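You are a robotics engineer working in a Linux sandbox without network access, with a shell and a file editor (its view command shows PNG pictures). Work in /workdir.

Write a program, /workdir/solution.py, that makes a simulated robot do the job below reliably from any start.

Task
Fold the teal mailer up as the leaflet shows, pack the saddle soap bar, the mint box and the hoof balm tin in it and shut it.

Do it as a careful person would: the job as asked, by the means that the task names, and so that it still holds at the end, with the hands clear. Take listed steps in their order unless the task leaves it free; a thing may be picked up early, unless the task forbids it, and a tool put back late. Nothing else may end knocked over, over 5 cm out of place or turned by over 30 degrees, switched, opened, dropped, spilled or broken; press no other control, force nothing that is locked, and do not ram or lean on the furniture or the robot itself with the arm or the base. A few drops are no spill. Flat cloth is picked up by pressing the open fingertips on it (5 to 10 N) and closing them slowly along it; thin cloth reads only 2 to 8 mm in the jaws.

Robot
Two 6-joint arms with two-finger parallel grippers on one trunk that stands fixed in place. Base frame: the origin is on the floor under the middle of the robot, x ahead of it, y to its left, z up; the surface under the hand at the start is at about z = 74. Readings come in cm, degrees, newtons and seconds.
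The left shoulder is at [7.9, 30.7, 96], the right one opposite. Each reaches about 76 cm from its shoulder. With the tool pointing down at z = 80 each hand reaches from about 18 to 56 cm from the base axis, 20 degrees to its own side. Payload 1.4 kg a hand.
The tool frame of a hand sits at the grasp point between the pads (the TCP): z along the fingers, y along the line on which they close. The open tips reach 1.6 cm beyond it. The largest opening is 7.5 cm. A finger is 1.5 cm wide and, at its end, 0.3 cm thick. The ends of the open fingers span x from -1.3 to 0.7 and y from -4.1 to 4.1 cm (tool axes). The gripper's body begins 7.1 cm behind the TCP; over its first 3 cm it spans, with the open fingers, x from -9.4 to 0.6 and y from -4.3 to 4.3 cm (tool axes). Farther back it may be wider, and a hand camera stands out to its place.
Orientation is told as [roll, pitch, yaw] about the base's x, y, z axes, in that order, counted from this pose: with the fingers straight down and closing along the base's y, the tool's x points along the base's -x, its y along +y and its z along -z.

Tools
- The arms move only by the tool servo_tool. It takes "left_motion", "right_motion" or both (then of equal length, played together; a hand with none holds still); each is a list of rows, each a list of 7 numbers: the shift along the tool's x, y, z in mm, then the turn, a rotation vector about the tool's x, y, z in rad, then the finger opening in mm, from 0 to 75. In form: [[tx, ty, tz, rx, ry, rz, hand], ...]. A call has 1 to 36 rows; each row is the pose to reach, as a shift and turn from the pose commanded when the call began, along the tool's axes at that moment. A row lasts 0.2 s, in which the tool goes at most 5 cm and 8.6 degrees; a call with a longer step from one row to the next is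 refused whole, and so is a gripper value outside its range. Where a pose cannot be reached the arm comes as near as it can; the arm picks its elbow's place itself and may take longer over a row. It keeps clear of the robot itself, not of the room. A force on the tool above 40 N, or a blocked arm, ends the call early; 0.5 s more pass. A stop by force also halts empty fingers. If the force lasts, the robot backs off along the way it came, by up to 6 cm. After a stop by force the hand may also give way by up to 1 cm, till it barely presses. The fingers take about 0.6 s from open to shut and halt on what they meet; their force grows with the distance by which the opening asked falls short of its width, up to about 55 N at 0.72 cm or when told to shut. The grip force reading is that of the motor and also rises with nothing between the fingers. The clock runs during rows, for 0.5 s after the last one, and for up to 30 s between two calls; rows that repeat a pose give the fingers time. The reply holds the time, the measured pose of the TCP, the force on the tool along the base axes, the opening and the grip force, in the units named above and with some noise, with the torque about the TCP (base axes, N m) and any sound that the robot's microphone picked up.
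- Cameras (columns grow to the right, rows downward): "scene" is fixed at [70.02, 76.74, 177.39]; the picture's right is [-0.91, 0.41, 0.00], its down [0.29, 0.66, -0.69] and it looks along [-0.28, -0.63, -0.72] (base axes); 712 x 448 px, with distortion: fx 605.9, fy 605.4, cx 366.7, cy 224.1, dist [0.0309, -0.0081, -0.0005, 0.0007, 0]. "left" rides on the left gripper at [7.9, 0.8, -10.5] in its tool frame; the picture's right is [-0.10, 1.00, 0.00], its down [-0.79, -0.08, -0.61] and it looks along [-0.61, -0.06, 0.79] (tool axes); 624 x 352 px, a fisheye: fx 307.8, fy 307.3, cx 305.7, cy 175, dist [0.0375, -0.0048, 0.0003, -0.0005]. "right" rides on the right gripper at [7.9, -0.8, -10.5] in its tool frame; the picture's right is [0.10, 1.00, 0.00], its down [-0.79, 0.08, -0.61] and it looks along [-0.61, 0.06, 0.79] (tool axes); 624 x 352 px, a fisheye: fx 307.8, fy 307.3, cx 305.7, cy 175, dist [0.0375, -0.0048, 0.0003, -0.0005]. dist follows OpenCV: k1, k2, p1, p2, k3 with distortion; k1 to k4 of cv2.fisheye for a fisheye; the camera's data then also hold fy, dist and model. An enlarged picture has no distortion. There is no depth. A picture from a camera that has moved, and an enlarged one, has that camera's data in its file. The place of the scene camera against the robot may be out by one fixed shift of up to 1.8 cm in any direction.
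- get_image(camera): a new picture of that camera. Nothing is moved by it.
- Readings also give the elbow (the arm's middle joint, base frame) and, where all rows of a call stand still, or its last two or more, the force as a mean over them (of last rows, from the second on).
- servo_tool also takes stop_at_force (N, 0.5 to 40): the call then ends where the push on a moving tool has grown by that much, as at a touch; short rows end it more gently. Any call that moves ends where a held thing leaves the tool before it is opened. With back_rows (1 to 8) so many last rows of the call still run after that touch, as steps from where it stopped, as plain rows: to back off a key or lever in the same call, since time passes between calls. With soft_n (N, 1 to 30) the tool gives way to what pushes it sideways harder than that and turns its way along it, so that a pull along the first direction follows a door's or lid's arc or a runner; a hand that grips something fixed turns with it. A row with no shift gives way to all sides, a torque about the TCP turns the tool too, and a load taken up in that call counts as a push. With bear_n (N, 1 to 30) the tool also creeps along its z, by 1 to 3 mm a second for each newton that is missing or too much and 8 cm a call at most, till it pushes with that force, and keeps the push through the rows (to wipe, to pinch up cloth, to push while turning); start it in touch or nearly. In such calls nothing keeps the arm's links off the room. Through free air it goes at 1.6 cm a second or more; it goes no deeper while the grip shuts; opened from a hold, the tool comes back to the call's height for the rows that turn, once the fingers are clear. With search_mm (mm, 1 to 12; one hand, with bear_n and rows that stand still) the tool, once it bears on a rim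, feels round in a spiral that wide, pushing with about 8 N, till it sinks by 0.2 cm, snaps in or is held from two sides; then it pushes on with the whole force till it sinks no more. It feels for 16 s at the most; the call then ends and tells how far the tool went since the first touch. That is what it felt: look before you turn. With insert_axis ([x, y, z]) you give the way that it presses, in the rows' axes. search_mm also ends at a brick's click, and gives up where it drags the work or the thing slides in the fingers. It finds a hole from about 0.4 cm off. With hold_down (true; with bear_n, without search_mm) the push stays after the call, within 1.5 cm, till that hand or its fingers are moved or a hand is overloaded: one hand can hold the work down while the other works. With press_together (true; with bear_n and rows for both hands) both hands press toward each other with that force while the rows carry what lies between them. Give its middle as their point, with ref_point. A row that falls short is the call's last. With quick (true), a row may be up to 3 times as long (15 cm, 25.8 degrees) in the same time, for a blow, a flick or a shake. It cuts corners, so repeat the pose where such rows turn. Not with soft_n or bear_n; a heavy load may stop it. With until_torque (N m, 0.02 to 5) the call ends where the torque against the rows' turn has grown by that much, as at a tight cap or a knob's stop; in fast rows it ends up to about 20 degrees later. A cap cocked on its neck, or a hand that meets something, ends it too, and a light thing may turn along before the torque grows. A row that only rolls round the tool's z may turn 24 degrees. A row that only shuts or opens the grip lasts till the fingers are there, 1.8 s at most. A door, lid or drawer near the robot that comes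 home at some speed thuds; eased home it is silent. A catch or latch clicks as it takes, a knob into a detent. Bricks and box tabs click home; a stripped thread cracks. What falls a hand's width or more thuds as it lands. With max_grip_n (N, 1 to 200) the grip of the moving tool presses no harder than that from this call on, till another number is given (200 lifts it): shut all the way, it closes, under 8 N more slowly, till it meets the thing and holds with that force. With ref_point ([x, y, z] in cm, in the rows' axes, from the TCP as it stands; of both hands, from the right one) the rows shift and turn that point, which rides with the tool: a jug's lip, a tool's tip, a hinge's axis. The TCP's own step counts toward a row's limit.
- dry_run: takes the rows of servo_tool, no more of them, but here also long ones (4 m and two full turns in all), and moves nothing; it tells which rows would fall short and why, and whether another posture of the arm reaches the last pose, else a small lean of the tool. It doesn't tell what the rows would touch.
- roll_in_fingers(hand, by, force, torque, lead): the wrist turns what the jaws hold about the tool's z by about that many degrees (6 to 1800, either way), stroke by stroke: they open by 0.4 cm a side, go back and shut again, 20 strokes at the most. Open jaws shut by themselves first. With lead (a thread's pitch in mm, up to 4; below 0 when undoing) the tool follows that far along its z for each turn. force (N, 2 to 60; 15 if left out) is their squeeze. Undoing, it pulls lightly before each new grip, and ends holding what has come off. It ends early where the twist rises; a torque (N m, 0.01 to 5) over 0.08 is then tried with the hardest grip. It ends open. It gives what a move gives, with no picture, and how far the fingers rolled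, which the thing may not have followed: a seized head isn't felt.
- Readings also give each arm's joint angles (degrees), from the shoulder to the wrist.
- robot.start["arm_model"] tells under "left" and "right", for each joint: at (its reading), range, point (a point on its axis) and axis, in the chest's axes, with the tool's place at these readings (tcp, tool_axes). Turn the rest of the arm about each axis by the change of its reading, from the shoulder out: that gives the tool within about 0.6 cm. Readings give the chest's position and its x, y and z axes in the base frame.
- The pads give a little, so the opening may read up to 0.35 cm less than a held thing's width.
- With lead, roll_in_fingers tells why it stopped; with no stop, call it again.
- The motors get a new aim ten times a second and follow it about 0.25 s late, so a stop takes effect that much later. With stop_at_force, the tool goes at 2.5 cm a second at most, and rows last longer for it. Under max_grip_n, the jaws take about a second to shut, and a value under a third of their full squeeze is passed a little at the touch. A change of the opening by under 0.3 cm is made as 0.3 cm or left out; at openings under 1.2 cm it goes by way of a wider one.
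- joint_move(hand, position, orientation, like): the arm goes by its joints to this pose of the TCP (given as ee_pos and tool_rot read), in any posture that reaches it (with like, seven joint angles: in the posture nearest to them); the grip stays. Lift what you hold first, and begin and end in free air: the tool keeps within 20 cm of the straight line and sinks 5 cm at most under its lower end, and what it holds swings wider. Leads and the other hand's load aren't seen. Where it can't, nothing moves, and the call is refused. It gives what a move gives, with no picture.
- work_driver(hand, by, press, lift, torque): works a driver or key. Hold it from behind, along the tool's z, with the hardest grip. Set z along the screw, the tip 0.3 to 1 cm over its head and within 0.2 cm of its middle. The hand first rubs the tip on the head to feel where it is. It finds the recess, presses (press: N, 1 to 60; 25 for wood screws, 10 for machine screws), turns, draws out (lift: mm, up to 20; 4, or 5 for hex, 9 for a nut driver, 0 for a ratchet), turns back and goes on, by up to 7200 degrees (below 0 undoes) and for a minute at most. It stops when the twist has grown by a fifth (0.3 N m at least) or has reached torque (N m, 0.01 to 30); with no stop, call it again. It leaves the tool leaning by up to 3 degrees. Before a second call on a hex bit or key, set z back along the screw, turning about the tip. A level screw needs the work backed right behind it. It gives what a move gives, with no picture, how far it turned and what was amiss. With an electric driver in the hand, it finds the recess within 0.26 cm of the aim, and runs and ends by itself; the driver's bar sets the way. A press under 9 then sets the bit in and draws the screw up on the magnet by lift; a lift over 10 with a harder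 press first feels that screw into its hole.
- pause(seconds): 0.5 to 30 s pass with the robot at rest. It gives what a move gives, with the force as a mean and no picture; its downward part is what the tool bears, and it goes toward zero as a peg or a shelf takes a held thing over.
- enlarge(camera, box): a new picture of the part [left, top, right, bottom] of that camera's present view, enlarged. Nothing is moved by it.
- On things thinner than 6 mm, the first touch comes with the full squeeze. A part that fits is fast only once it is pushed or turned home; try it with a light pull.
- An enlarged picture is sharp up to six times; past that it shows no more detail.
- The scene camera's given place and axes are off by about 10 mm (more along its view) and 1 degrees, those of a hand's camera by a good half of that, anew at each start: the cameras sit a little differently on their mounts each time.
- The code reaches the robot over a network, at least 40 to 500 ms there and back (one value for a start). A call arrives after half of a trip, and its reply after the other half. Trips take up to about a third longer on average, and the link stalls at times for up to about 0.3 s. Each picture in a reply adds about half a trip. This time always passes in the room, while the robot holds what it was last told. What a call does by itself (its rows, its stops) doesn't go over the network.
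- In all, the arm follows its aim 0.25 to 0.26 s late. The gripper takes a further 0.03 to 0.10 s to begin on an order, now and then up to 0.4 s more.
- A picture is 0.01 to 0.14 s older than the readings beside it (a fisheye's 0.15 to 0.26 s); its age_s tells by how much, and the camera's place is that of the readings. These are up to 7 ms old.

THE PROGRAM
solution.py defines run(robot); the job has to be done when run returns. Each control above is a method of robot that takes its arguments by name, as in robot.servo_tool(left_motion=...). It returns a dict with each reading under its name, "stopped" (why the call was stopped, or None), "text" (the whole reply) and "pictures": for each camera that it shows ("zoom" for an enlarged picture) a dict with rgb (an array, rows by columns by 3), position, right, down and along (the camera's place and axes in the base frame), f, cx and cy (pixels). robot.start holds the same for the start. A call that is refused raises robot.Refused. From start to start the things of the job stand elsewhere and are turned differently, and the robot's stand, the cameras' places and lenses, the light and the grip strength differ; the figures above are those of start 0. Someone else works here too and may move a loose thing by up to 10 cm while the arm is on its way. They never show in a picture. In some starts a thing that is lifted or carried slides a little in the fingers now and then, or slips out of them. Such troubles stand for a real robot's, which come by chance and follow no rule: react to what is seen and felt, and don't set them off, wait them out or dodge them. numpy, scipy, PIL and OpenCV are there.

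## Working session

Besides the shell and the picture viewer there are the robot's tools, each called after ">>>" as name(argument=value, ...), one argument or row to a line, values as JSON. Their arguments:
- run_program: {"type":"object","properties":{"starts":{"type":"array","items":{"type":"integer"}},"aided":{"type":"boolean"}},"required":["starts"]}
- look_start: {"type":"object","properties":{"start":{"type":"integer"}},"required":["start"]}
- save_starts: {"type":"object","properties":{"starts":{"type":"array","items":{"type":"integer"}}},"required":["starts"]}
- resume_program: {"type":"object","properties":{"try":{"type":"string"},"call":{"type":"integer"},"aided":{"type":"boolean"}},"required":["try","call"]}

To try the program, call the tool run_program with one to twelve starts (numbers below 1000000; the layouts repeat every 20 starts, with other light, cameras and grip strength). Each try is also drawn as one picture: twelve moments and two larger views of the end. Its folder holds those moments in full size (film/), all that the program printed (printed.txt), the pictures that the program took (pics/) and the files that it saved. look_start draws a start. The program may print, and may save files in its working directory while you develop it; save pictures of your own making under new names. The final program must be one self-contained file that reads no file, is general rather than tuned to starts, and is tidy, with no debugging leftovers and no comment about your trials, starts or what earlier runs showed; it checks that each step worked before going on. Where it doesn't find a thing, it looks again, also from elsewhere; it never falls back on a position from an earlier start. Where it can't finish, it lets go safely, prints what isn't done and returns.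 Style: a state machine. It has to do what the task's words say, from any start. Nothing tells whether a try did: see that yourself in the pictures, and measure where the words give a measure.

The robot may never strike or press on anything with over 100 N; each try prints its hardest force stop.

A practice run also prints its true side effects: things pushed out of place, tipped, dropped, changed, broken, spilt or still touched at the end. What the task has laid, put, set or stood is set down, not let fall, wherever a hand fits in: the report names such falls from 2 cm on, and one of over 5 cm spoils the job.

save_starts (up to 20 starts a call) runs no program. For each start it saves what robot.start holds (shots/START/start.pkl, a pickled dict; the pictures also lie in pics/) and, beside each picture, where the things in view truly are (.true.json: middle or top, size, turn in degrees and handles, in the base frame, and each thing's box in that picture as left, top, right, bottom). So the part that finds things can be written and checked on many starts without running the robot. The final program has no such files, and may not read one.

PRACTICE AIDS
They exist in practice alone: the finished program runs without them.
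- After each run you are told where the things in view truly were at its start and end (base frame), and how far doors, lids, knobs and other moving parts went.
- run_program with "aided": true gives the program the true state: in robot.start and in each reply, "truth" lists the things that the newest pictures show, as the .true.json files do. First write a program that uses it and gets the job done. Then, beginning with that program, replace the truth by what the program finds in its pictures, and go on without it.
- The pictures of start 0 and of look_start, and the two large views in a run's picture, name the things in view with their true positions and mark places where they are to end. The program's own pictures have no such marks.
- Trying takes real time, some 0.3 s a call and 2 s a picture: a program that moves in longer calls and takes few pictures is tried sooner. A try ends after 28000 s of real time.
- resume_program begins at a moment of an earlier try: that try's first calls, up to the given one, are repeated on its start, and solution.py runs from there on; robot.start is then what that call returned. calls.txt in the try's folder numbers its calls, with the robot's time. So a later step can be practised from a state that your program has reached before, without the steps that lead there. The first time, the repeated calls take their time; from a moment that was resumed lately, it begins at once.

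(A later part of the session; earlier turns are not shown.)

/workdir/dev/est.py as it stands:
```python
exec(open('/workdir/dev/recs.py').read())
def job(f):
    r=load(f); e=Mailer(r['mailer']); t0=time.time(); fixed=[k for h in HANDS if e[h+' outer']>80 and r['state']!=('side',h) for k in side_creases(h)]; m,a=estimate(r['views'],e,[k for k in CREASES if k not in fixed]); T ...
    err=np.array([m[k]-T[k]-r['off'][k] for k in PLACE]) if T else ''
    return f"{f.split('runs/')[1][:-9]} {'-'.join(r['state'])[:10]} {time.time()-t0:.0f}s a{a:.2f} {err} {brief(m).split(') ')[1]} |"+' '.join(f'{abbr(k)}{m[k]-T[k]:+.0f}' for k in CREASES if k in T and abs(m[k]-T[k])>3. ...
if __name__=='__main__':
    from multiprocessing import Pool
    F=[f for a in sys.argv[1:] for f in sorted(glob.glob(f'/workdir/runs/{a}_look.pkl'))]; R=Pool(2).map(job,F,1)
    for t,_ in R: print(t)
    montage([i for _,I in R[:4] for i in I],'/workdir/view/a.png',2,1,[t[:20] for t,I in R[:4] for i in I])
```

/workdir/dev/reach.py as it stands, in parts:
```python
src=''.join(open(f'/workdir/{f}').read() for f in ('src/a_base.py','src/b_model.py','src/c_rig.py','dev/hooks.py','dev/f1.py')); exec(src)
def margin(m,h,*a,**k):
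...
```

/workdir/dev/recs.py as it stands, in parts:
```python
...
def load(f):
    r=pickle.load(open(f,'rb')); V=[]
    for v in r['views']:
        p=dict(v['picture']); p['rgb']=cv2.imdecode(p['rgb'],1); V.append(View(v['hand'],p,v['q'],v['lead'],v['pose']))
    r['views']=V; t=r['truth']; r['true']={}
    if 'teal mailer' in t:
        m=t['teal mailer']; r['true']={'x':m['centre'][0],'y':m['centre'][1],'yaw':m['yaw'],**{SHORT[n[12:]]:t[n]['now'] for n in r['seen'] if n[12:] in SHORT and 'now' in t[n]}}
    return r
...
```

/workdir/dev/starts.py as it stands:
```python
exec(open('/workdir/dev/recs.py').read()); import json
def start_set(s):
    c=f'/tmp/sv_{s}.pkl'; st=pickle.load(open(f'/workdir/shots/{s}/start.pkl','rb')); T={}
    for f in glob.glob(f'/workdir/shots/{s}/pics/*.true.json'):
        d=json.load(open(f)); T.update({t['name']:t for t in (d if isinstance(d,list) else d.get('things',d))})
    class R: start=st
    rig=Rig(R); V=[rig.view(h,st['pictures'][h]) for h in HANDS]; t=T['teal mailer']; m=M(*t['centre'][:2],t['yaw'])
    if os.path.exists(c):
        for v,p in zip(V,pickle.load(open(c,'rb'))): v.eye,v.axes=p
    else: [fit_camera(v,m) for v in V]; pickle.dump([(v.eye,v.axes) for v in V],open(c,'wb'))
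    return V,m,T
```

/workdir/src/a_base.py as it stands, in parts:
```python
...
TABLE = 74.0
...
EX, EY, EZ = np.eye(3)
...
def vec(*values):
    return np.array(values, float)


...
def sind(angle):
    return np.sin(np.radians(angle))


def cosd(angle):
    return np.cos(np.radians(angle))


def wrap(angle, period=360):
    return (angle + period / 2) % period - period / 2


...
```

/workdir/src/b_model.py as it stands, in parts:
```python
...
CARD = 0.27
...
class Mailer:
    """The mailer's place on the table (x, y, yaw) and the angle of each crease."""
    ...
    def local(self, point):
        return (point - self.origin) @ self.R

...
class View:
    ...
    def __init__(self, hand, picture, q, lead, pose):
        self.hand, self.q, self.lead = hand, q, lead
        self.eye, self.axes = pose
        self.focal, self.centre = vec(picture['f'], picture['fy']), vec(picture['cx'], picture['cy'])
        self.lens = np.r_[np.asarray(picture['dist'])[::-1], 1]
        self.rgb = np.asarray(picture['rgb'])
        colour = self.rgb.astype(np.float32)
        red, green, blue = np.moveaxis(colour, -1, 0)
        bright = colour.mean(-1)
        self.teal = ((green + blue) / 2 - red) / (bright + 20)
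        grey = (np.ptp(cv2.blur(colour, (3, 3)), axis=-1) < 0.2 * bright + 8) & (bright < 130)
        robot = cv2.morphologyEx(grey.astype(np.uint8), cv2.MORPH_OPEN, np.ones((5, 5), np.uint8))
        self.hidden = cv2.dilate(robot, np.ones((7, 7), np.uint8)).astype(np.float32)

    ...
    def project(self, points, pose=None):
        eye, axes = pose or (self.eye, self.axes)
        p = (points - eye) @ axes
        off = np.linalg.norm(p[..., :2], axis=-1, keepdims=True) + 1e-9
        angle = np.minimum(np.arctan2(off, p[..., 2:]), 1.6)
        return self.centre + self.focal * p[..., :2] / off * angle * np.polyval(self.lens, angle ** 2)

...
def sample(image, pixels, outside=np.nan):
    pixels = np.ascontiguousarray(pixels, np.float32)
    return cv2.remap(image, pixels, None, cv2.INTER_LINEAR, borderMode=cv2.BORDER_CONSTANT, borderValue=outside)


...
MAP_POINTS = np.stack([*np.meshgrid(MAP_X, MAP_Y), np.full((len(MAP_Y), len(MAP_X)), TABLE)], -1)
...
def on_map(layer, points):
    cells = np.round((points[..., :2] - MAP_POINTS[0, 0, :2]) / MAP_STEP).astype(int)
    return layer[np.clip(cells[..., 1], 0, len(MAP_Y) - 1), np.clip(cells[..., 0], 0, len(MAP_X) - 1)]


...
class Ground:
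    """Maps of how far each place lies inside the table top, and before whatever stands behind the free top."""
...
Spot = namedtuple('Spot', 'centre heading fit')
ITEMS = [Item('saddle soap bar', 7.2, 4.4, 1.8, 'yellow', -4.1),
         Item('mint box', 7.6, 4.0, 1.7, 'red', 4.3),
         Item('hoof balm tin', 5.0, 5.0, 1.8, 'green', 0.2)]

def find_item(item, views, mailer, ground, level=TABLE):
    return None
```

View /workdir/view/a.png

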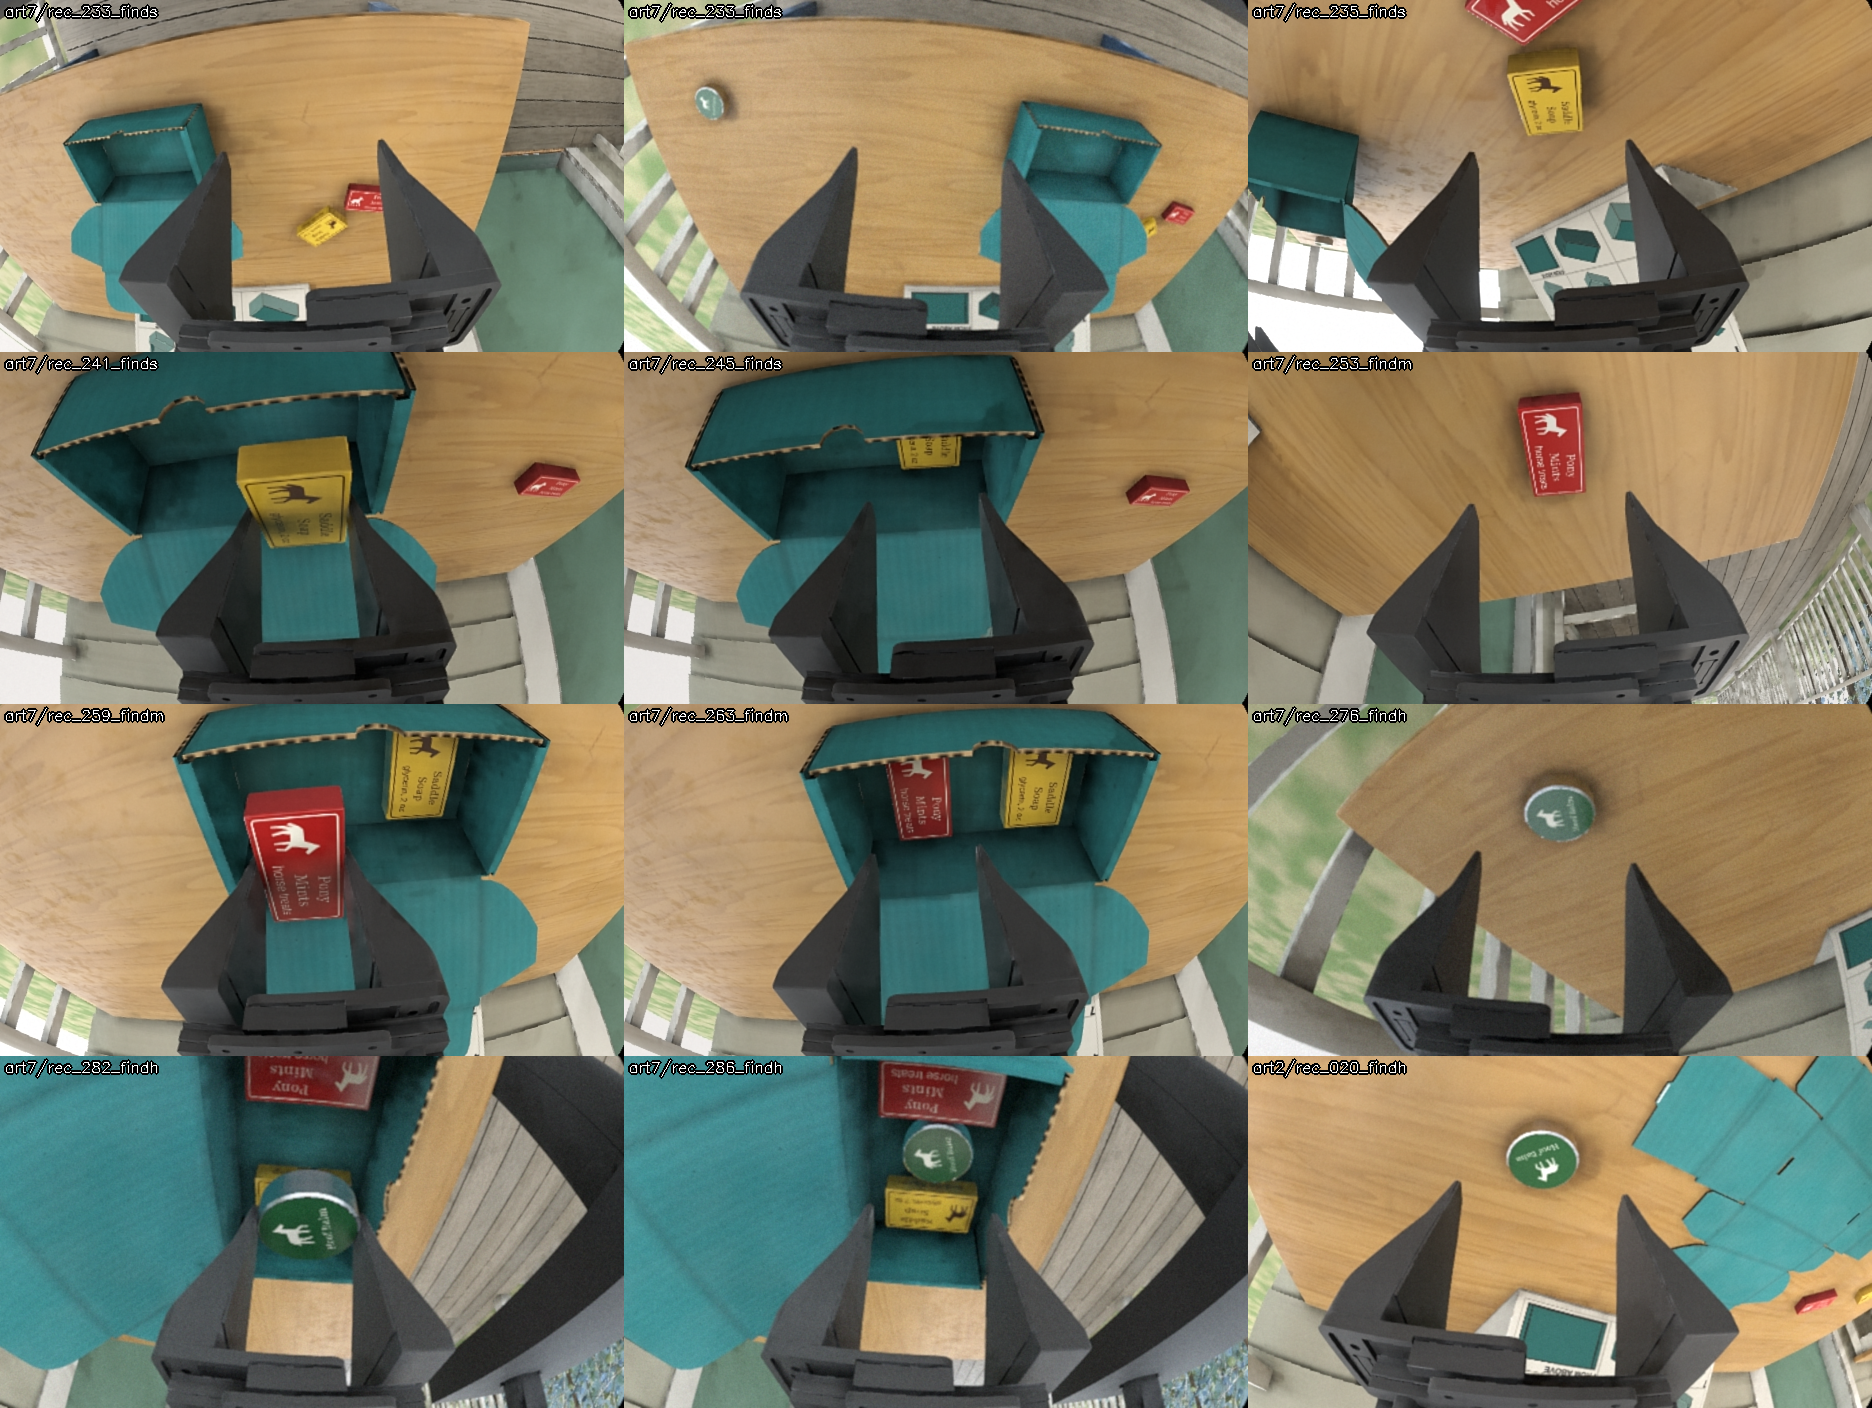

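```bash
cd /workdir; export OMP_NUM_THREADS=1; python3 - <<'E'
p='src/b_model.py'; s=open(p).read()
i=s.index("def find_item(")
s=s[:i]+'''def tint(view, item):
    """How much each pixel speaks for this thing (1) or against it (-1); card and fingers may hide it."""
    red, green, blue = np.moveaxis(np.log(cv2.GaussianBlur(view.rgb.astype(np.float32), (0, 0), 0.7) + 4), -1, 0)
    reddish, yellowish = red - green, green - blue
    card = (view.teal > 0.3) & (blue - red > 0.65 * (green - red))
    shown = {'yellow': (yellowish - 2 * reddish > 0.28) & (reddish > -0.08) & (yellowish > 0.55),
             'red': (reddish - yellowish > 0.1) & (reddish > 0.3),
             'green': (reddish + yellowish < 0.24) & ~card & (view.hidden < 0.5)}[item.colour]
    shown = cv2.morphologyEx(shown.astype(np.uint8), cv2.MORPH_CLOSE, np.ones((5, 5), np.uint8))
    return np.select([shown > 0, view.hidden > 0.5, card], [1, 0, -0.2], -1).astype(np.float32)


def beside_item(item, places, points):
    """How far points (level, n, 2) lie outside the thing, seen from above, for each of its places (x, y, heading)."""
    x, y = np.moveaxis(points[:, None] - places[:, None, :2], -1, 0)
    if item.length == item.width:
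        return np.hypot(x[0], y[0]) - item.width / 2        # a tin's wall mirrors the table: only its top counts
    cos, sin = cosd(places[:, 2:]), sind(places[:, 2:])
    return np.maximum(np.abs(cos * x + sin * y) - item.length / 2, np.abs(cos * y - sin * x) - item.width / 2).min(0)


def fit_item(item, views, tints, guess, allowed):
    """Fits the thing's outline to the pixels round guess, a point on its top."""
    points, votes = [], []
    for view, image in zip(views, tints):
        size = view.focal[0] / np.linalg.norm(guess - view.eye)
        offsets = np.linspace(-7.5, 7.5, 64) * size
        pixels = view.project(guess) + np.stack(np.meshgrid(offsets, offsets), -1)
        rays = view.rays(pixels.reshape(-1, 2))
        depths = guess[2] - view.eye[2] - np.linspace(0, item.height, 4)
        levels = view.eye + depths[:, None, None] * rays / np.minimum(rays[:, 2:], -0.05)
        vote = sample(image, pixels, 0).ravel() * allowed(levels[0]) * size ** 2
        points.append(levels[..., :2])
        votes.append(vote)
    nearest = np.argsort([-np.maximum(vote, 0).sum() for vote in votes])[:3]
    weights = np.concatenate([np.full(len(votes[i]), np.abs(votes[i]).max()) for i in nearest])
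    points, votes = np.concatenate([points[i] for i in nearest], 1), np.concatenate([votes[i] for i in nearest])
    near = np.linalg.norm(points[0] - guess[:2], axis=1) < 8
    points, votes, weights = points[:, near].astype(np.float32), votes[near], weights[near]

    def best(places):
        return places[(np.clip(0.5 - beside_item(item, places, points) / 0.25, 0, 1) @ votes).argmax()]

    around = np.stack(np.meshgrid(*[vec(0, -1, 1)] * 3), -1).reshape(-1, 3)
    place = best(np.array([vec(*guess[:2], heading) + 1.2 * step for heading in range(0, 180, 15) for step in around[::3]]))
    for size in (0.8, 0.4, 0.4, 0.2, 0.2, 0.1, 0.1, 0.05):
        place = best(place + around * size * vec(1, 1, 15))
    beside = beside_item(item, place[None], points)[0]
    stray = np.maximum(votes[(beside > 0.5) & (beside < 1.3)], 0).sum()
    return Spot(vec(*place[:2], guess[2] - item.height), place[2], (votes[beside < 0].sum() - stray) / (weights[beside < 0].sum() + 1))


def find_item(item, views, allowed, floor=0.0):
    """Where the thing lies, among the points that allowed() lets pass, or None."""
    tints, top = [tint(view, item) for view in views], MAP_POINTS + (floor + item.height) * EZ
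    votes = sum(np.maximum(sample(image, view.project(top), 0), -0.3) for view, image in zip(views, tints)) * allowed(top)
    disc = cv2.blur(votes.astype(np.float32), (7, 7))
    promise, spots = disc - cv2.blur(np.maximum(disc, 0), (21, 21)), []
    while len(spots) < 3 and promise.max() > 0.15:
        guess = top.reshape(-1, 3)[promise.argmax()]
        spots.append(fit_item(item, views, tints, guess, allowed))
        promise[np.linalg.norm(top - guess, axis=-1) < 6] = 0
    return max((spot for spot in spots if spot.fit > 0.3), key=lambda spot: spot.fit, default=None)
'''
s=s.replace('''        grey = (np.ptp(cv2.blur(colour, (3, 3)), axis=-1) < 0.2 * bright + 8) & (bright < 130)
''','''        smooth = cv2.blur(colour, (3, 3))
        grey = (np.ptp(smooth, axis=-1) < 0.2 * bright + 8) & (smooth @ vec(-0.5, 1, -0.5) < 0.07 * bright + 4) & (bright < 130)
''')
open(p,'w').write(s)
E
cat > dev/fi.py <<'E'
exec(open('/workdir/dev/starts.py').read())
def job(s):
    V,m,T=start_set(s); g=Ground(V,m); out=f'{s:2d}'
    for it in ITEMS:
        for W in ([V[0]],[V[1]],V):
            t0=time.time(); sp=find_item(it,W,lambda p:on_map(g.table,p)>-1); t=T.get(it.name)
            out+=' '+it.colour[0]+('-' if sp is None else f"[{np.linalg.norm(sp.centre[:2]-t['centre'][:2]):.1f} {wrap(sp.heading-t['yaw'],180)*(it.length>it.width):.0f} {sp.fit:.2f}]")
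    return out+f' {time.time()-t0:.1f}s'
if __name__=='__main__':
    from multiprocessing import Pool
    for o in Pool(2).map(job,range(20)): print(o)
E
python3 dev/fi.py
```

```text
 0 y- y- y- r[0.2 0 0.95] r[0.3 1 0.87] r[0.2 0 0.92] g[38.7 -0 0.53] g[0.2 -0 0.80] g[85.8 -0 0.46] 0.1s
 1 y[0.1 0 0.91] y[0.1 1 0.93] y[0.1 0 0.92] r- r[0.4 -1 0.68] r- g[0.4 -0 0.99] g[0.3 -0 0.92] g[0.3 -0 0.92] 0.1s
 2 y[0.4 0 0.92] y[0.4 1 0.73] y[0.4 0 0.87] r[0.2 -0 0.96] r[0.1 0 0.94] r[0.1 -0 0.94] g[0.5 0 0.91] g[0.4 0 0.88] g[0.4 0 0.89] 0.2s
 3 y- y[0.3 2 0.93] y[0.2 -2 0.42] r[0.1 0 0.93] r[0.2 -0 0.91] r[0.1 0 0.92] g[59.6 -0 0.61] g[0.1 -0 0.91] g[60.0 -0 0.48] 0.1s
 4 y[0.1 0 0.95] y[0.2 1 0.89] y[0.1 0 0.92] r- r[0.2 -0 0.91] r[0.2 -0 0.91] g[40.0 0 0.71] g[0.0 0 0.99] g[40.3 0 0.50] 0.2s
 5 y[0.2 2 0.81] y[0.4 -1 0.68] y[0.2 2 0.75] r- r[0.3 1 0.93] r[0.4 2 0.38] g[0.3 0 0.97] g[0.3 0 0.58] g[0.3 0 0.67] 0.2s
 6 y[0.2 -1 0.61] y[0.2 0 0.91] y[0.2 -0 0.71] r[0.2 -1 0.88] r[0.2 -2 0.88] r[0.2 -0 0.89] g[28.6 0 0.70] g[0.3 0 0.89] g[25.7 0 0.56] 0.1s
 7 y[0.1 0 0.54] y- y[0.1 0 0.32] r[0.1 2 0.87] r[0.1 1 0.89] r[0.1 2 0.88] g[61.7 0 0.60] g[0.4 0 0.92] g[68.0 0 0.58] 0.2s
 8 y[0.1 0 0.42] y[0.2 -1 0.89] y[0.1 0 0.61] r[0.2 -0 0.96] r[0.1 -0 0.93] r[0.2 -0 0.94] g[0.2 0 0.92] g[0.1 0 0.95] g[0.1 0 0.95] 0.2s
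 9 y[0.2 0 0.86] y[0.1 0 0.83] y[0.2 1 0.84] r[0.2 0 0.98] r[0.3 1 0.97] r[0.2 0 0.97] g[65.9 0 0.70] g[0.4 0 1.00] g[57.4 0 0.58] 0.2s
10 y- y[0.1 2 0.83] y[0.0 2 0.32] r- r- r- g[0.3 -0 0.70] g[81.9 -0 0.70] g[10.9 -0 0.41] 0.1s
11 y[0.0 0 0.88] y[0.3 0 0.78] y[0.1 0 0.84] r[0.1 -1 0.77] r[0.8 -41 0.48] r[0.1 -1 0.69] g[0.7 0 0.92] g[0.3 0 0.95] g[0.4 0 0.91] 0.2s
12 y- y[0.4 -2 0.85] y[0.3 -2 0.46] r[0.2 -0 0.71] r[0.2 1 0.94] r[0.2 -0 0.77] g[96.6 -0 0.64] g[0.4 -0 0.78] g[0.5 -0 0.71] 0.2s
13 y- y[0.2 3 0.89] y[0.1 2 0.44] r[0.3 1 0.95] r[0.5 0 0.92] r[0.3 0 0.94] g[51.3 -0 0.56] g[0.1 -0 0.92] g[0.1 -0 0.92] 0.2s
14 y[0.2 0 0.99] y[0.1 -0 0.95] y[0.2 0 0.94] r[0.3 -0 0.90] r[0.4 0 0.86] r[0.3 -0 0.89] g[69.8 0 0.67] g[64.5 0 0.61] g[64.4 0 0.53] 0.1s
15 y[0.0 0 0.49] y[0.3 -2 0.87] y[0.1 -0 0.60] r[0.2 0 0.52] r[0.3 0 0.82] r[0.2 0 0.60] g[0.4 0 0.99] g[84.5 0 0.70] g[33.8 0 0.49] 0.1s
16 y[0.2 0 0.82] y[0.2 3 0.67] y[0.2 1 0.77] r[0.2 -0 0.92] r[0.2 -1 0.90] r[0.2 -0 0.90] g[56.2 -0 0.67] g[0.1 -0 1.00] g[38.3 -0 0.46] 0.1s
17 y- y- y- r- r[0.3 -0 0.92] r[0.3 -1 0.48] g[40.3 -0 0.49] g[0.3 -0 0.97] g[40.5 -0 0.44] 0.1s
18 y[0.2 1 0.97] y[0.5 1 0.89] y[0.2 0 0.92] r[0.3 -0 0.81] r[0.5 -1 0.91] r[0.3 -0 0.84] g[0.6 0 0.95] g[0.4 0 1.00] g[0.4 0 0.99] 0.2s
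19 y[0.4 -1 0.97] y[0.3 1 0.95] y[0.4 0 0.95] r- r[0.4 2 0.88] r[0.5 -1 0.34] g[0.6 -0 0.99] g[0.5 -0 0.95] g[0.5 -0 0.94] 0.2s
```

```bash
cd /workdir; export OMP_NUM_THREADS=1; python3 - <<'E'
p='src/b_model.py'; s=open(p).read()
i=s.index("def fit_item(")
s=s[:i]+'''def fit_item(item, view, image, guess):
    """Fits the thing's outline to the pixels round guess, a point on its top."""
    distance = np.linalg.norm(guess - view.eye)
    offsets = np.linspace(-8, 8, 80) * view.focal[0] / distance
    pixels = view.project(guess) + np.stack(np.meshgrid(offsets, offsets), -1)
    rays, depths = view.rays(pixels.reshape(-1, 2)), guess[2] - view.eye[2] - np.linspace(0, item.height, 4)
    points = (view.eye + depths[:, None, None] * rays / np.minimum(rays[:, 2:], -0.05))[..., :2]
    near = np.linalg.norm(points[0] - guess[:2], axis=1) < 8
    points, votes = points[:, near], sample(image, pixels, 0).ravel()[near]

    def best(places):
        return places[(np.clip(0.5 - beside_item(item, places, points) / 0.25, 0, 1) @ votes).argmax()]

    around = np.stack(np.meshgrid(*[vec(0, -1, 1)] * 3), -1).reshape(-1, 3)
    place = best(np.array([vec(*guess[:2], heading) + 1.2 * step for heading in range(0, 180, 15) for step in around[::3]]))
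    for size in (0.8, 0.4, 0.4, 0.2, 0.2, 0.1, 0.1, 0.05):
        place = best(place + around * size * vec(1, 1, 15))
    beside = beside_item(item, place[None], points)[0]
    inside, ring = votes[beside < 0], votes[(beside > 0.6) & (beside < 2)]
    fit = inside.sum() / (len(inside) + 1) - 1.5 * (ring > 0.5).sum() / ((np.abs(ring) > 0.1).sum() + 1) - distance / 300
    return Spot(vec(*place[:2], guess[2] - item.height), place[2], fit)


def find_item(item, views, allowed, floor=0.0):
    """Where the thing lies, among the points that allowed() lets pass, by the view that shows it best; or None."""
    top, spots = MAP_POINTS + (floor + item.height) * EZ, []
    for view in views:
        image = tint(view, item)
        disc = cv2.blur((sample(image, view.project(top), 0) > 0.5).astype(np.float32), (7, 7))
        promise = (disc - 2 * cv2.blur(disc, (25, 25))) * allowed(top)
        for _ in range(3):
            if promise.max() > 0.1:
                guess = top.reshape(-1, 3)[promise.argmax()]
                spots.append(fit_item(item, view, image, guess))
                promise[np.linalg.norm(top - guess, axis=-1) < 6] = 0
    return max((spot for spot in spots if spot.fit > 0.25 and allowed(spot.centre)), key=lambda spot: spot.fit, default=None)
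'''
open(p,'w').write(s)
E
sed -i 's/on_map(g.table,p)>-1/on_map(g.table,p)>0/' dev/fi.py; python3 dev/fi.py
```

```text
 0 y- y- y- r[0.2 0 0.83] r[0.3 0 0.69] r[0.2 0 0.83] g- g[0.2 -0 0.67] g[0.2 -0 0.67] 0.3s
 1 y[0.1 0 0.79] y[0.1 1 0.75] y[0.1 0 0.79] r- r[0.4 -1 0.51] r[0.4 -1 0.51] g[0.4 -0 0.79] g[0.3 -0 0.77] g[0.4 -0 0.79] 0.2s
 2 y[0.4 0 0.77] y[0.4 2 0.53] y[0.4 0 0.77] r[0.2 -0 0.81] r[0.1 0 0.75] r[0.2 -0 0.81] g[0.5 0 0.68] g[0.4 0 0.75] g[0.4 0 0.75] 0.2s
 3 y- y[0.3 -1 0.72] y[0.3 -1 0.72] r[0.2 -0 0.79] r[0.2 -0 0.73] r[0.2 -0 0.79] g- g[0.1 -0 0.78] g[0.1 -0 0.78] 0.2s
 4 y[0.1 0 0.82] y[0.1 -0 0.72] y[0.1 0 0.82] r- r[0.1 -0 0.74] r[0.1 -0 0.74] g- g[0.0 0 0.85] g[0.0 0 0.85] 0.2s
 5 y[0.2 2 0.71] y[0.4 1 0.51] y[0.2 2 0.71] r- r[0.3 2 0.72] r[0.3 2 0.72] g[0.2 0 0.75] g[0.3 0 0.45] g[0.2 0 0.75] 0.2s
 6 y[0.2 0 0.47] y[0.2 -0 0.72] y[0.2 -0 0.72] r[0.2 -0 0.76] r[0.2 -0 0.65] r[0.2 -0 0.76] g- g[0.3 0 0.72] g[0.3 0 0.72] 0.2s
 7 y[0.2 -1 0.36] y- y[0.2 -1 0.36] r[0.1 2 0.71] r[0.1 2 0.69] r[0.1 2 0.71] g- g[0.4 0 0.75] g[0.4 0 0.75] 0.2s
 8 y[0.2 1 0.27] y[0.1 1 0.70] y[0.1 1 0.70] r[0.2 -0 0.85] r[0.2 0 0.79] r[0.2 -0 0.85] g[0.2 0 0.72] g[0.2 0 0.80] g[0.2 0 0.80] 0.2s
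 9 y[0.1 1 0.69] y[0.4 2 0.68] y[0.1 1 0.69] r[0.2 0 0.85] r[0.2 1 0.78] r[0.2 0 0.85] g- g[0.4 0 0.86] g[0.4 0 0.86] 0.2s
10 y- y[0.1 1 0.64] y[0.1 1 0.64] r- r- r- g[0.2 -0 0.39] g- g[0.2 -0 0.39] 0.2s
11 y[0.1 0 0.75] y[0.3 0 0.61] y[0.1 0 0.75] r[0.1 -1 0.62] r[0.7 -41 0.28] r[0.1 -1 0.62] g[0.7 0 0.72] g[0.3 0 0.82] g[0.3 0 0.82] 0.2s
12 y- y[0.4 -2 0.52] y[0.4 -2 0.52] r[0.1 -0 0.62] r[0.2 0 0.76] r[0.2 0 0.76] g[0.6 -0 0.36] g[0.4 -0 0.62] g[0.4 -0 0.62] 0.2s
13 y- y[0.2 2 0.56] y[0.2 2 0.56] r[0.3 1 0.81] r[0.5 0 0.62] r[0.3 1 0.81] g- g[0.1 -0 0.77] g[0.1 -0 0.77] 0.2s
14 y[0.2 0 0.87] y[0.4 0 0.75] y[0.2 0 0.87] r[0.3 -2 0.74] r[0.4 1 0.63] r[0.3 -2 0.74] g- g- g- 0.2s
15 y[0.1 0 0.36] y[0.2 -1 0.66] y[0.2 -1 0.66] r[0.2 0 0.40] r[0.3 -0 0.63] r[0.3 -0 0.63] g[0.4 0 0.76] g- g[0.4 0 0.76] 0.2s
16 y[0.2 0 0.69] y[0.2 3 0.50] y[0.2 0 0.69] r[0.2 -0 0.78] r[0.3 -1 0.71] r[0.2 -0 0.78] g- g[0.1 -0 0.83] g[0.1 -0 0.83] 0.2s
17 y- y- y- r- r[0.3 -0 0.74] r[0.3 -0 0.74] g- g[0.3 -0 0.84] g[0.3 -0 0.84] 0.2s
18 y[0.2 0 0.82] y[0.6 -0 0.68] y[0.2 0 0.82] r[0.3 -0 0.66] r[0.4 0 0.73] r[0.4 0 0.73] g[0.5 0 0.74] g[0.4 0 0.87] g[0.4 0 0.87] 0.2s
19 y[0.4 -2 0.83] y[0.3 1 0.77] y[0.4 -2 0.83] r- r[0.5 1 0.65] r[0.5 1 0.65] g[0.5 -0 0.74] g[0.5 -0 0.79] g[0.5 -0 0.79] 0.2s
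```

```bash
cd /workdir; export OMP_NUM_THREADS=1; cat > dev/fi2.py <<'E'
exec(open('/workdir/dev/recs.py').read())
for f in [f for a in sys.argv[1:] for f in sorted(glob.glob(f'/workdir/runs/{a}.pkl'))]:
    r=load(f); m=Mailer(r['mailer']); out=f[-24:-4]; t0=time.time()
    for it in ITEMS:
        if r.get('item',it.name)!=it.name: continue
        t=r['truth'].get(it.name); boxed=lambda p:np.all(np.abs(m.local(p)[...,:2])<(8,4.6),-1); lv=r.get('level')
        sp=find_item(it,r['views'],boxed,CARD) if lv is None else find_item(it,r['views'],lambda p:(p[...,0]>15)&(p[...,0]<70)&(np.abs(p[...,1])<55),lv-TABLE)
        out+=' '+it.colour[0]+('-' if sp is None else f"[{sp.centre[:2]-t['centre'][:2]} {wrap(sp.heading-t['yaw'],180)*(it.length>it.width):.0f} {sp.fit:.2f}]")+('' if lv is None else f' lv{lv-TABLE:.1f}')
    print(out,f'{time.time()-t0:.1f}s')
E
python3 dev/fi2.py '079_start*/rec_*_find*' '079_start7/rec_[2-4]*_look'; python3 dev/est.py '079_start7/rec_[0-3]*' | cut -c1-220
```

```text
start2/rec_016_findh g[[ 0.6  -0.05] 0 0.82] lv0.0 1.2s
start2/rec_016_findm r[[ 1.3  -0.35] -0 0.85] lv0.0 1.2s
start2/rec_016_finds y[[ 1.4  -0.05] 0 0.75] lv0.0 0.6s
start2/rec_020_findh g[[0.8  0.15] 0 0.87] lv0.0 0.1s
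start2/rec_028_findh g[[0.5  0.05] 0 0.80] lv0.0 0.1s
start7/rec_016_findh g[[0.3  0.35] 0 0.82] lv0.0 1.2s
start7/rec_016_findm r[[ 0.1 -0.2] 1 0.85] lv0.0 1.7s
start7/rec_016_finds y[[ 0.35 -0.05] -2 0.77] lv0.0 0.9s
start7/rec_222_finds y[[-0.25  0.35] 1 0.70] lv0.0 0.2s
start7/rec_233_finds y[[0.   0.25] 0 0.73] lv0.0 0.2s
start7/rec_235_finds y[[-0.15  0.15] 1 0.77] lv0.0 0.1s
start7/rec_241_finds y[[-1.1  0.3] 7 0.68] lv8.1 0.2s
start7/rec_245_finds y- lv0.3 0.1s
start7/rec_253_findm r[[-0.15  0.35] 0 0.86] lv0.0 0.3s
start7/rec_259_findm r[[-0.2 -0.1] 1 0.82] lv8.1 0.2s
start7/rec_263_findm r[[ 1.75 -0.2 ] 0 0.66] lv0.3 0.1s
start7/rec_276_findh g[[ 0.35 -0.15] 0 0.89] lv0.0 0.0s
start7/rec_282_findh g[[-0.25  0.15] 0 0.75] lv8.1 0.1s
start7/rec_286_findh g[[-0.35  0.3 ] 0 0.82] lv0.3 0.1s
_start7/rec_218_look y- r- g- 0.1s
_start7/rec_228_look y- r- g- 0.1s
_start7/rec_249_look y[[0.3  0.55] 0 0.72] r- g- 0.3s
_start7/rec_267_look y[[0.6  0.65] 2 0.67] r[[ 1.3  -0.35] -1 0.60] g- 0.6s
_start7/rec_290_look y[[0.45 1.4 ] 4 0.58] r[[ 0.8 -1.1] -17 0.32] g[[-0.2  0.1] 0 0.64] 0.3s
_start7/rec_339_look y[[0.7 1.1] 7 0.51] r[[ 1.2  -1.95] -1 0.31] g[[-0.2   0.05] 0 0.64] 0.4s
_start7/rec_378_look y[[1.1  1.65] -3 0.47] r[[ 1.6 -1.9] 1 0.29] g[[-0.15  0.15] 0 0.54] 0.3s
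_start7/rec_389_look y[[1.7  1.95] -4 0.39] r[[ 0.9 -0.9] -16 0.31] g[[-0.8 -0.6] 0 0.67] 0.3s
_start7/rec_429_look y[[1.85 1.8 ] -6 0.40] r[[ 0.05 -0.15] -3 0.27] g[[-0.6  -0.65] 0 0.67] 0.3s
_start7/rec_469_look y[[2.05 1.85] -7 0.35] r[[ 0.8  -1.65] 18 0.31] g[[-0.4 -0.4] 0 0.64] 0.3s
_start7/rec_480_look y[[1.35 2.05] -25 0.40] r[[ 0.1 -0.2] -2 0.28] g[[-0.4 -0.5] 0 0.64] 0.3s
079_start7/rec_088 crease 6s a0.94 [ 0.1  -0.07 -0.13] front=19 back=35 lfe=3 rw=18 |
079_start7/rec_106 back_wall 7s a0.95 [ 0.16 -0.03  0.52] front=19 back=87 lid=-37 lfe=4 lbe=-39 rfe=3 rbe=-38 rw=13 |lbe-4
079_start7/rec_119 front_wall 6s a0.95 [0.27 0.03 0.3 ] front=87 back=88 lid=-39 lfe=-17 lbe=-37 lt=3 rfe=-16 rbe=-37 rw=13 |
079_start7/rec_140 ears-left 6s a0.89 [ 0.24 -0.04  0.9 ] front=88 back=80 lid=-41 lfe=97 lbe=99 rfe=-17 rbe=-35 rw=12 ri=3 |
079_start7/rec_161 ears-right 6s a0.85 [ 0.18 -0.04  0.34] front=88 back=67 lid=-42 lfe=99 lbe=99 lw=-3 rfe=101 rbe=93 rw=11 |
079_start7/rec_191 side-right 6s a0.85 [ 0.2  -0.02  0.04] front=88 back=89 lid=-43 lfe=98 lbe=99 lw=-3 rfe=91 rbe=90 rw=11 ro=91 rt=91 ri=90 |rt+10 ri-9
079_start7/rec_218 side-left 5s a0.81 [ 0.21 -0.02  0.03] front=89 back=90 lid=-43 lfe=90 lbe=90 lo=92 lt=95 li=90 rfe=89 rbe=89 rw=12 ro=90 rt=80 ri=99 |lt+15 li-9
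079_start7/rec_228 pack-saddl 3s a0.80 [0.23 0.02 0.06] front=89 back=90 lid=-43 lfe=90 lbe=90 lo=90 lt=80 li=99 rfe=90 rbe=90 rw=11 ro=90 rt=80 ri=99 |
079_start7/rec_249 pack-saddl 3s a0.81 [ 0.1  -0.04  0.06] front=89 back=90 lid=-43 lfe=90 lbe=90 lo=90 lt=80 li=99 rfe=90 rbe=90 rw=12 ro=90 rt=80 ri=99 |
079_start7/rec_267 pack-mint  4s a0.75 [ 0.16 -0.11  0.24] front=89 back=90 lid=-46 lfe=90 lbe=90 lw=-3 lo=90 lt=81 li=98 rfe=90 rbe=90 rw=12 ro=90 rt=80 ri=99 |
079_start7/rec_290 pack-hoof  3s a0.76 [ 0.13 -0.11 -0.04] front=89 back=90 lid=-45 lfe=90 lbe=90 lw=-3 lo=90 lt=81 li=98 rfe=90 rbe=90 rw=12 ro=90 rt=80 ri=99 |
079_start7/rec_339 flaps 4s a0.77 [ 0.21 -0.13  0.67] front=89 back=90 lid=-27 tuck=82 lfe=90 lbe=90 lw=95 lo=90 lt=81 li=98 rfe=90 rbe=90 rw=53 ro=90 rt=80 ri=99 |
079_start7/rec_378 flaps 4s a0.72 [ 0.18 -0.11  0.26] front=89 back=90 lid=-25 tuck=81 lfe=89 lbe=90 lw=100 lo=90 lt=81 li=98 rfe=90 rbe=90 rw=20 ro=90 rt=80 ri=99 |
079_start7/rec_389 shift 4s a0.77 [ 0.25 -0.08  0.67] front=89 back=90 lid=-24 tuck=81 lfe=90 lbe=90 lw=100 lo=90 lt=81 li=98 rfe=90 rbe=90 rw=19 ro=90 rt=80 ri=99 |
```

```bash
cd /workdir; cat runs/079_start2/log.txt | cut -c1-260; sed -n 228,242p runs/079_start2/calls.txt | cut -c1-250; cat runs/079_start2/printed.txt | tail
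```

```text
0 t0 survey
  cal 8 of 10 M(35.3,9.0,-88)  off [ 1.09 -0.24 -0.05]
  find soap (array([41.1, 51. , 74.9]), 147.0, 0)
  find mint (array([48.9, 35.1, 74.8]), 125.0, 0)
  find balm (array([ 42.7, -18.8,  74.9]), -44.0, 0)
  places M(36.5,0.0,-90)  M(38.5,0.0,-90)  right
17 t24 park hoof balm tin
  find balm (array([ 42.7, -18.8,  74.9]), -44.0, 0)
  find balm (array([ 50.5, -29.5,  74.9]), -60.0, 0)
30 t48 shift
  true M(37.1,2.2,-90)  tilt 0
38 t65 shift
  true M(36.9,1.1,-90)  tilt 0
46 t78 calibrate
  cal 18 of 18 M(36.5,1.1,-91)  off [ 0.71 -0.16 -0.57]
87 t147 crease
  true M(36.3,1.4,-92) front~18 back~42 rw=12 tilt 0
117 t217 shift
  true M(38.4,0.3,-91) front~18 back~42 rw=12 tilt 0
125 t231 back_wall
  true M(38.4,0.0,-91) front~18 back~87 lid~-38 lbe~-34 rbe=-39 rw=10 tilt 0
143 t278 front_wall
  true M(38.5,0.0,-91) front~87 back~87 lid~-38 lfe=-22 lbe~-34 rfe=-22 rbe=-39 rw=10 tilt 0
156 t316 ears left
  true M(39.2,0.0,-92) front~84 back~72 lid~-38 lfe=99 lbe~93 rfe=-22 rbe=-39 rw=10 tilt 0
177 t371 ears right
  true M(39.7,0.0,-91) front~84 back~72 lid~-38 lfe=99 lbe~93 rfe=95 rbe=99 rw=10 tilt 0
198 t427 side right
   ! 221 stopped in row 8 (right hand): the held thing left the tool; the commanded pose is now the measured one ['stopped in row 8 (right hand): the held thing left the tool; the commanded pose is now the measured one']
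   ! 223 None ['heard: click']
  true M(40.5,0.5,-91) front~88 back~88 lid~-38 lfe=98 lbe=-39 rfe=90 rbe=90 rw=10 ro=90 rt=80 ri=99 tilt 0
228 t501 ears left
   ! 239 stopped in row 1 (right hand): the force on the tool passed its limit at 171 N (the readings are from after the stop); the commanded pose is now the measured one []
ears left - stopped in row 1 (right hand): the force on the tool passed its limit at 171 N (the readings are from after the stop); the commanded pose is now the measured one
  true M(46.4,9.5,-78) front=88 back=89 lid=-45 lfe=100 lbe=-38 lw=-8 rfe=89 rbe~90 rw~10 ro~90 rt=86 ri~99 tilt 0
244 t539 shift
  true M(38.9,-0.3,-91) front~88 back~89 lid~-45 lfe=100 lbe~-38 lw=-8 rfe=89 rbe=89 rw=9 ro=90 rt=86 ri=94 tilt 0
255 t561 ears left
  true M(41.6,7.3,-79) front=88 back=89 lid=-46 lfe=98 lbe=-41 lw=-18 rfe=90 rbe~89 rw~9 ro~90 rt=93 ri~94 tilt 0
271 t601 shift
  true M(38.6,-0.3,-91) front~88 back~89 lid~-46 lfe=98 lbe~-41 lw=-18 rfe=90 rbe=90 rw=9 ro=90 rt=93 ri=86 tilt 0
282 t622 ears left
  true M(41.1,7.5,-78) front=88 back=89 lid=-46 lfe=92 lbe=-41 lw=-18 rfe=90 rbe~90 rw~9 ro~90 rt=94 ri~86 tilt 0
298 t662 shift
  true M(38.6,-0.4,-91) front~88 back~89 lid~-46 lfe=92 lbe~-41 lw=-18 rfe=89 rbe=90 rw=9 ro=90 rt=94 ri=85 tilt 0
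Not done: ears left and what follows it.
end 309 t683
228 501.2 s enlarge
229 504.4 s servo_tool
230 506.4 s servo_tool
231 509.2 s servo_tool
232 510.8 s servo_tool
233 513.1 s servo_tool
234 515.0 s servo_tool
235 516.8 s servo_tool
236 523.2 s servo_tool
237 527.3 s pause
238 531.1 s servo_tool
239 531.8 s servo_tool
240 534.2 s servo_tool
241 539.0 s servo_tool
242 539.1 s get_image
```

```bash
cd /workdir; cat runs/079_start7/log.txt | cut -c1-220 | tail -42; cat dev/body.py
```

```text
162 t397 side right
   ! 185 stopped in row 8 (right hand): the held thing left the tool; the commanded pose is now the measured one ['stopped in row 8 (right hand): the held thing left the tool; the commanded pose is now the measured one']
   ! 187 None ['heard: click']
  true M(39.6,-0.2,-90) front~88 back~88 lid~-38 lfe=95 lbe=96 rfe=89 rbe=89 rw=12 ro=90 rt=80 ri=99 tilt 0
192 t476 side left
   ! 212 stopped in row 8 (left hand): the held thing left the tool; the commanded pose is now the measured one ['stopped in row 8 (left hand): the held thing left the tool; the commanded pose is now the measured one']
   ! 214 None ['heard: click']
  true M(39.8,-0.7,-91) front~88 back~88 lid~-38 lfe=90 lbe~90 lo=90 lt=80 li=99 rfe=90 rbe=90 rw=12 ro=90 rt=80 ri=99 tilt 0
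219 t549 pack saddle soap bar
  find soap (array([64.7, 21.2, 74.9]), -48.0, 0)
pack saddle soap bar - the saddle soap bar is not in the fingers
  true M(39.8,-0.7,-91) front~88 back~88 lid~-38 lfe=90 lbe=90 lo=90 lt=80 li=99 rfe=90 rbe~90 rw=12 ro=90 rt=80 ri=99 tilt 0
229 t574 pack saddle soap bar
  find soap (array([57.8, 22.3, 74.9]), -50.0, 0)
  find soap (array([57.8, 22.3, 74.9]), -50.0, 0)
  find soap (array([39.9,  3.6, 82.3]), -1.0, 0)
  find soap (array([39.7,  3.9, 75.2]), -4.0, 0)
  true M(39.5,-0.1,-94) front~88 back~88 lid~-38 lfe=90 lbe~90 lo=90 lt=81 li=98 rfe=90 rbe=90 rw=12 ro=90 rt=80 ri=99 tilt 0
250 t616 pack mint box
  find mint (array([52.5, 30.1, 74.8]), 78.0, 0)
  find mint (array([39.5, -4.2, 82.9]), -5.0, 1)
  find mint (array([39.5, -4.3, 75.1]), -4.0, 0)
  true M(39.5,-0.2,-94) front~88 back~88 lid~-38 lfe=90 lbe~90 lo=90 lt=81 li=98 rfe=90 rbe=90 rw=12 ro=90 rt=80 ri=99 tilt 0
268 t658 pack hoof balm tin
  find balm (array([ 36.5, -51.7,  74.9]), 162.0, 0)
  find balm (array([39.4, -0.9, 83. ]), -77.0, 2)
  find balm (array([39.4, -0.9, 75.2]), -78.0, 0)
  true M(39.4,-0.3,-94) front~88 back~88 lid~-38 lfe=90 lbe~90 lo=90 lt=81 li=98 rfe=90 rbe=90 rw=12 ro=90 rt=80 ri=99 tilt 0
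291 t712 flaps
  true M(40.0,-0.7,-94) front~88 back~88 lid~-8 tuck~80 lfe=89 lbe~90 lw=94 lo=90 lt=81 li=98 rfe=90 rbe=90 rw=51 ro=90 rt=80 ri=99 tilt 0
340 t845 flaps
  true M(40.5,-1.4,-94) front~88 back~88 lid~-8 tuck~80 lfe=90 lbe~90 lw=100 lo=90 lt=81 li=98 rfe=90 rbe=90 rw=19 ro=90 rt=80 ri=99 tilt 0
379 t949 shift
  true M(39.0,-0.3,-91) front~88 back~88 lid~-8 tuck~80 lfe=90 lbe~90 lw=100 lo=90 lt=81 li=98 rfe=90 rbe=90 rw=19 ro=90 rt=80 ri=99 tilt 0
390 t969 flaps
  true M(39.5,-1.0,-91) front~88 back~88 lid~-8 tuck~80 lfe=90 lbe~90 lw=103 lo=90 lt=81 li=98 rfe=90 rbe=90 rw=19 ro=90 rt=81 ri=99 tilt 0
430 t1069 flaps
  true M(40.2,-1.6,-91) front~88 back~88 lid~-8 tuck~80 lfe=90 lbe~90 lw=103 lo=90 lt=81 li=98 rfe=90 rbe=90 rw=19 ro=90 rt=81 ri=99 tilt 0
470 t1169 shift
  true M(39.1,-0.4,-91) front~88 back~88 lid~-8 tuck~80 lfe=90 lbe~90 lw=103 lo=90 lt=81 li=98 rfe=90 rbe=90 rw=19 ro=90 rt=81 ri=99 tilt 0
Not done: flaps and what follows it.
end 481 t1189
# collision cloud of an arm: x,y,z,radius,part
PART=['tip','finger','body','motor','camera','wrist','arm']
_HC={}
def hand_cloud(gap,side,fine=False):
    key=(round(gap,1),side,fine)
    if key in _HC: return _HC[key]
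    P=[]; s1,s2=(.4,.5) if fine else (.9,1.3)
    for d in np.linspace(0,8.7,1+int(8.7/s1)):
        xf=np.interp(d,[0,2,4,6,7.5,8.7],[-.8,-1.6,-2.8,-5.3,-8.5,-9.4])
        for x in np.linspace(xf,.6,2+int((.6-xf)/s2)):
            for s in (-1,1):
                for t in (0,.3+.22*d): P.append((x,s*min(gap/2+t,max(4.3,gap/2+.3+.22*min(d,6))),1.6-d,0,0 if d<(1.5 if fine else 3) else 1))
    for d in np.linspace(8.7,11.7,1+int(3/s2)):
        for x in np.linspace(-9.4,.6,1+int(10/s2)):
            for y in np.linspace(-4.3,4.3,1+int(8.6/s2)):
                if d<8.8 or x in(-9.4,.6) or abs(y)==4.3: P.append((x,y,1.6-d,0,2))
    for d in (14,15.5,17,18.2): P.append((-4.4,0,1.6-d,3.1,3))
    for t in np.linspace(0,1,10 if fine else 6): P.append((-1.5+9.4*t,-.8*side*t,-13.5+3*t,.6+1.2*(t==1),4))
    _HC[key]=np.array(P); return _HC[key]
def cloud(side,q,gap,fine=False):
    c=forward(side,q); H=hand_cloud(gap,side,fine); P=[np.c_[c.tcp+H[:,:3]@c.R.T,H[:,3:]]]; _,sh,el,kn,wr,_=c.origins; out=-side*c.axes[4]; ax=c.axes[3]
    P.append([(*wr,3.5,5),(*(wr+3*out),3.6,5),(*(wr+5.8*out),3.7,5),(*((wr+kn)/2+2.5*out),2.5,5),(*(wr+kn)/2,3,5),(*(kn+1.2*ax),3.5,5),(*(kn-1.2*ax),3.5,5)])
    P.append([(*(el+(kn-el)*t),3.8,6) for t in np.linspace(.1,.9,8)])
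    return np.concatenate(P)
```

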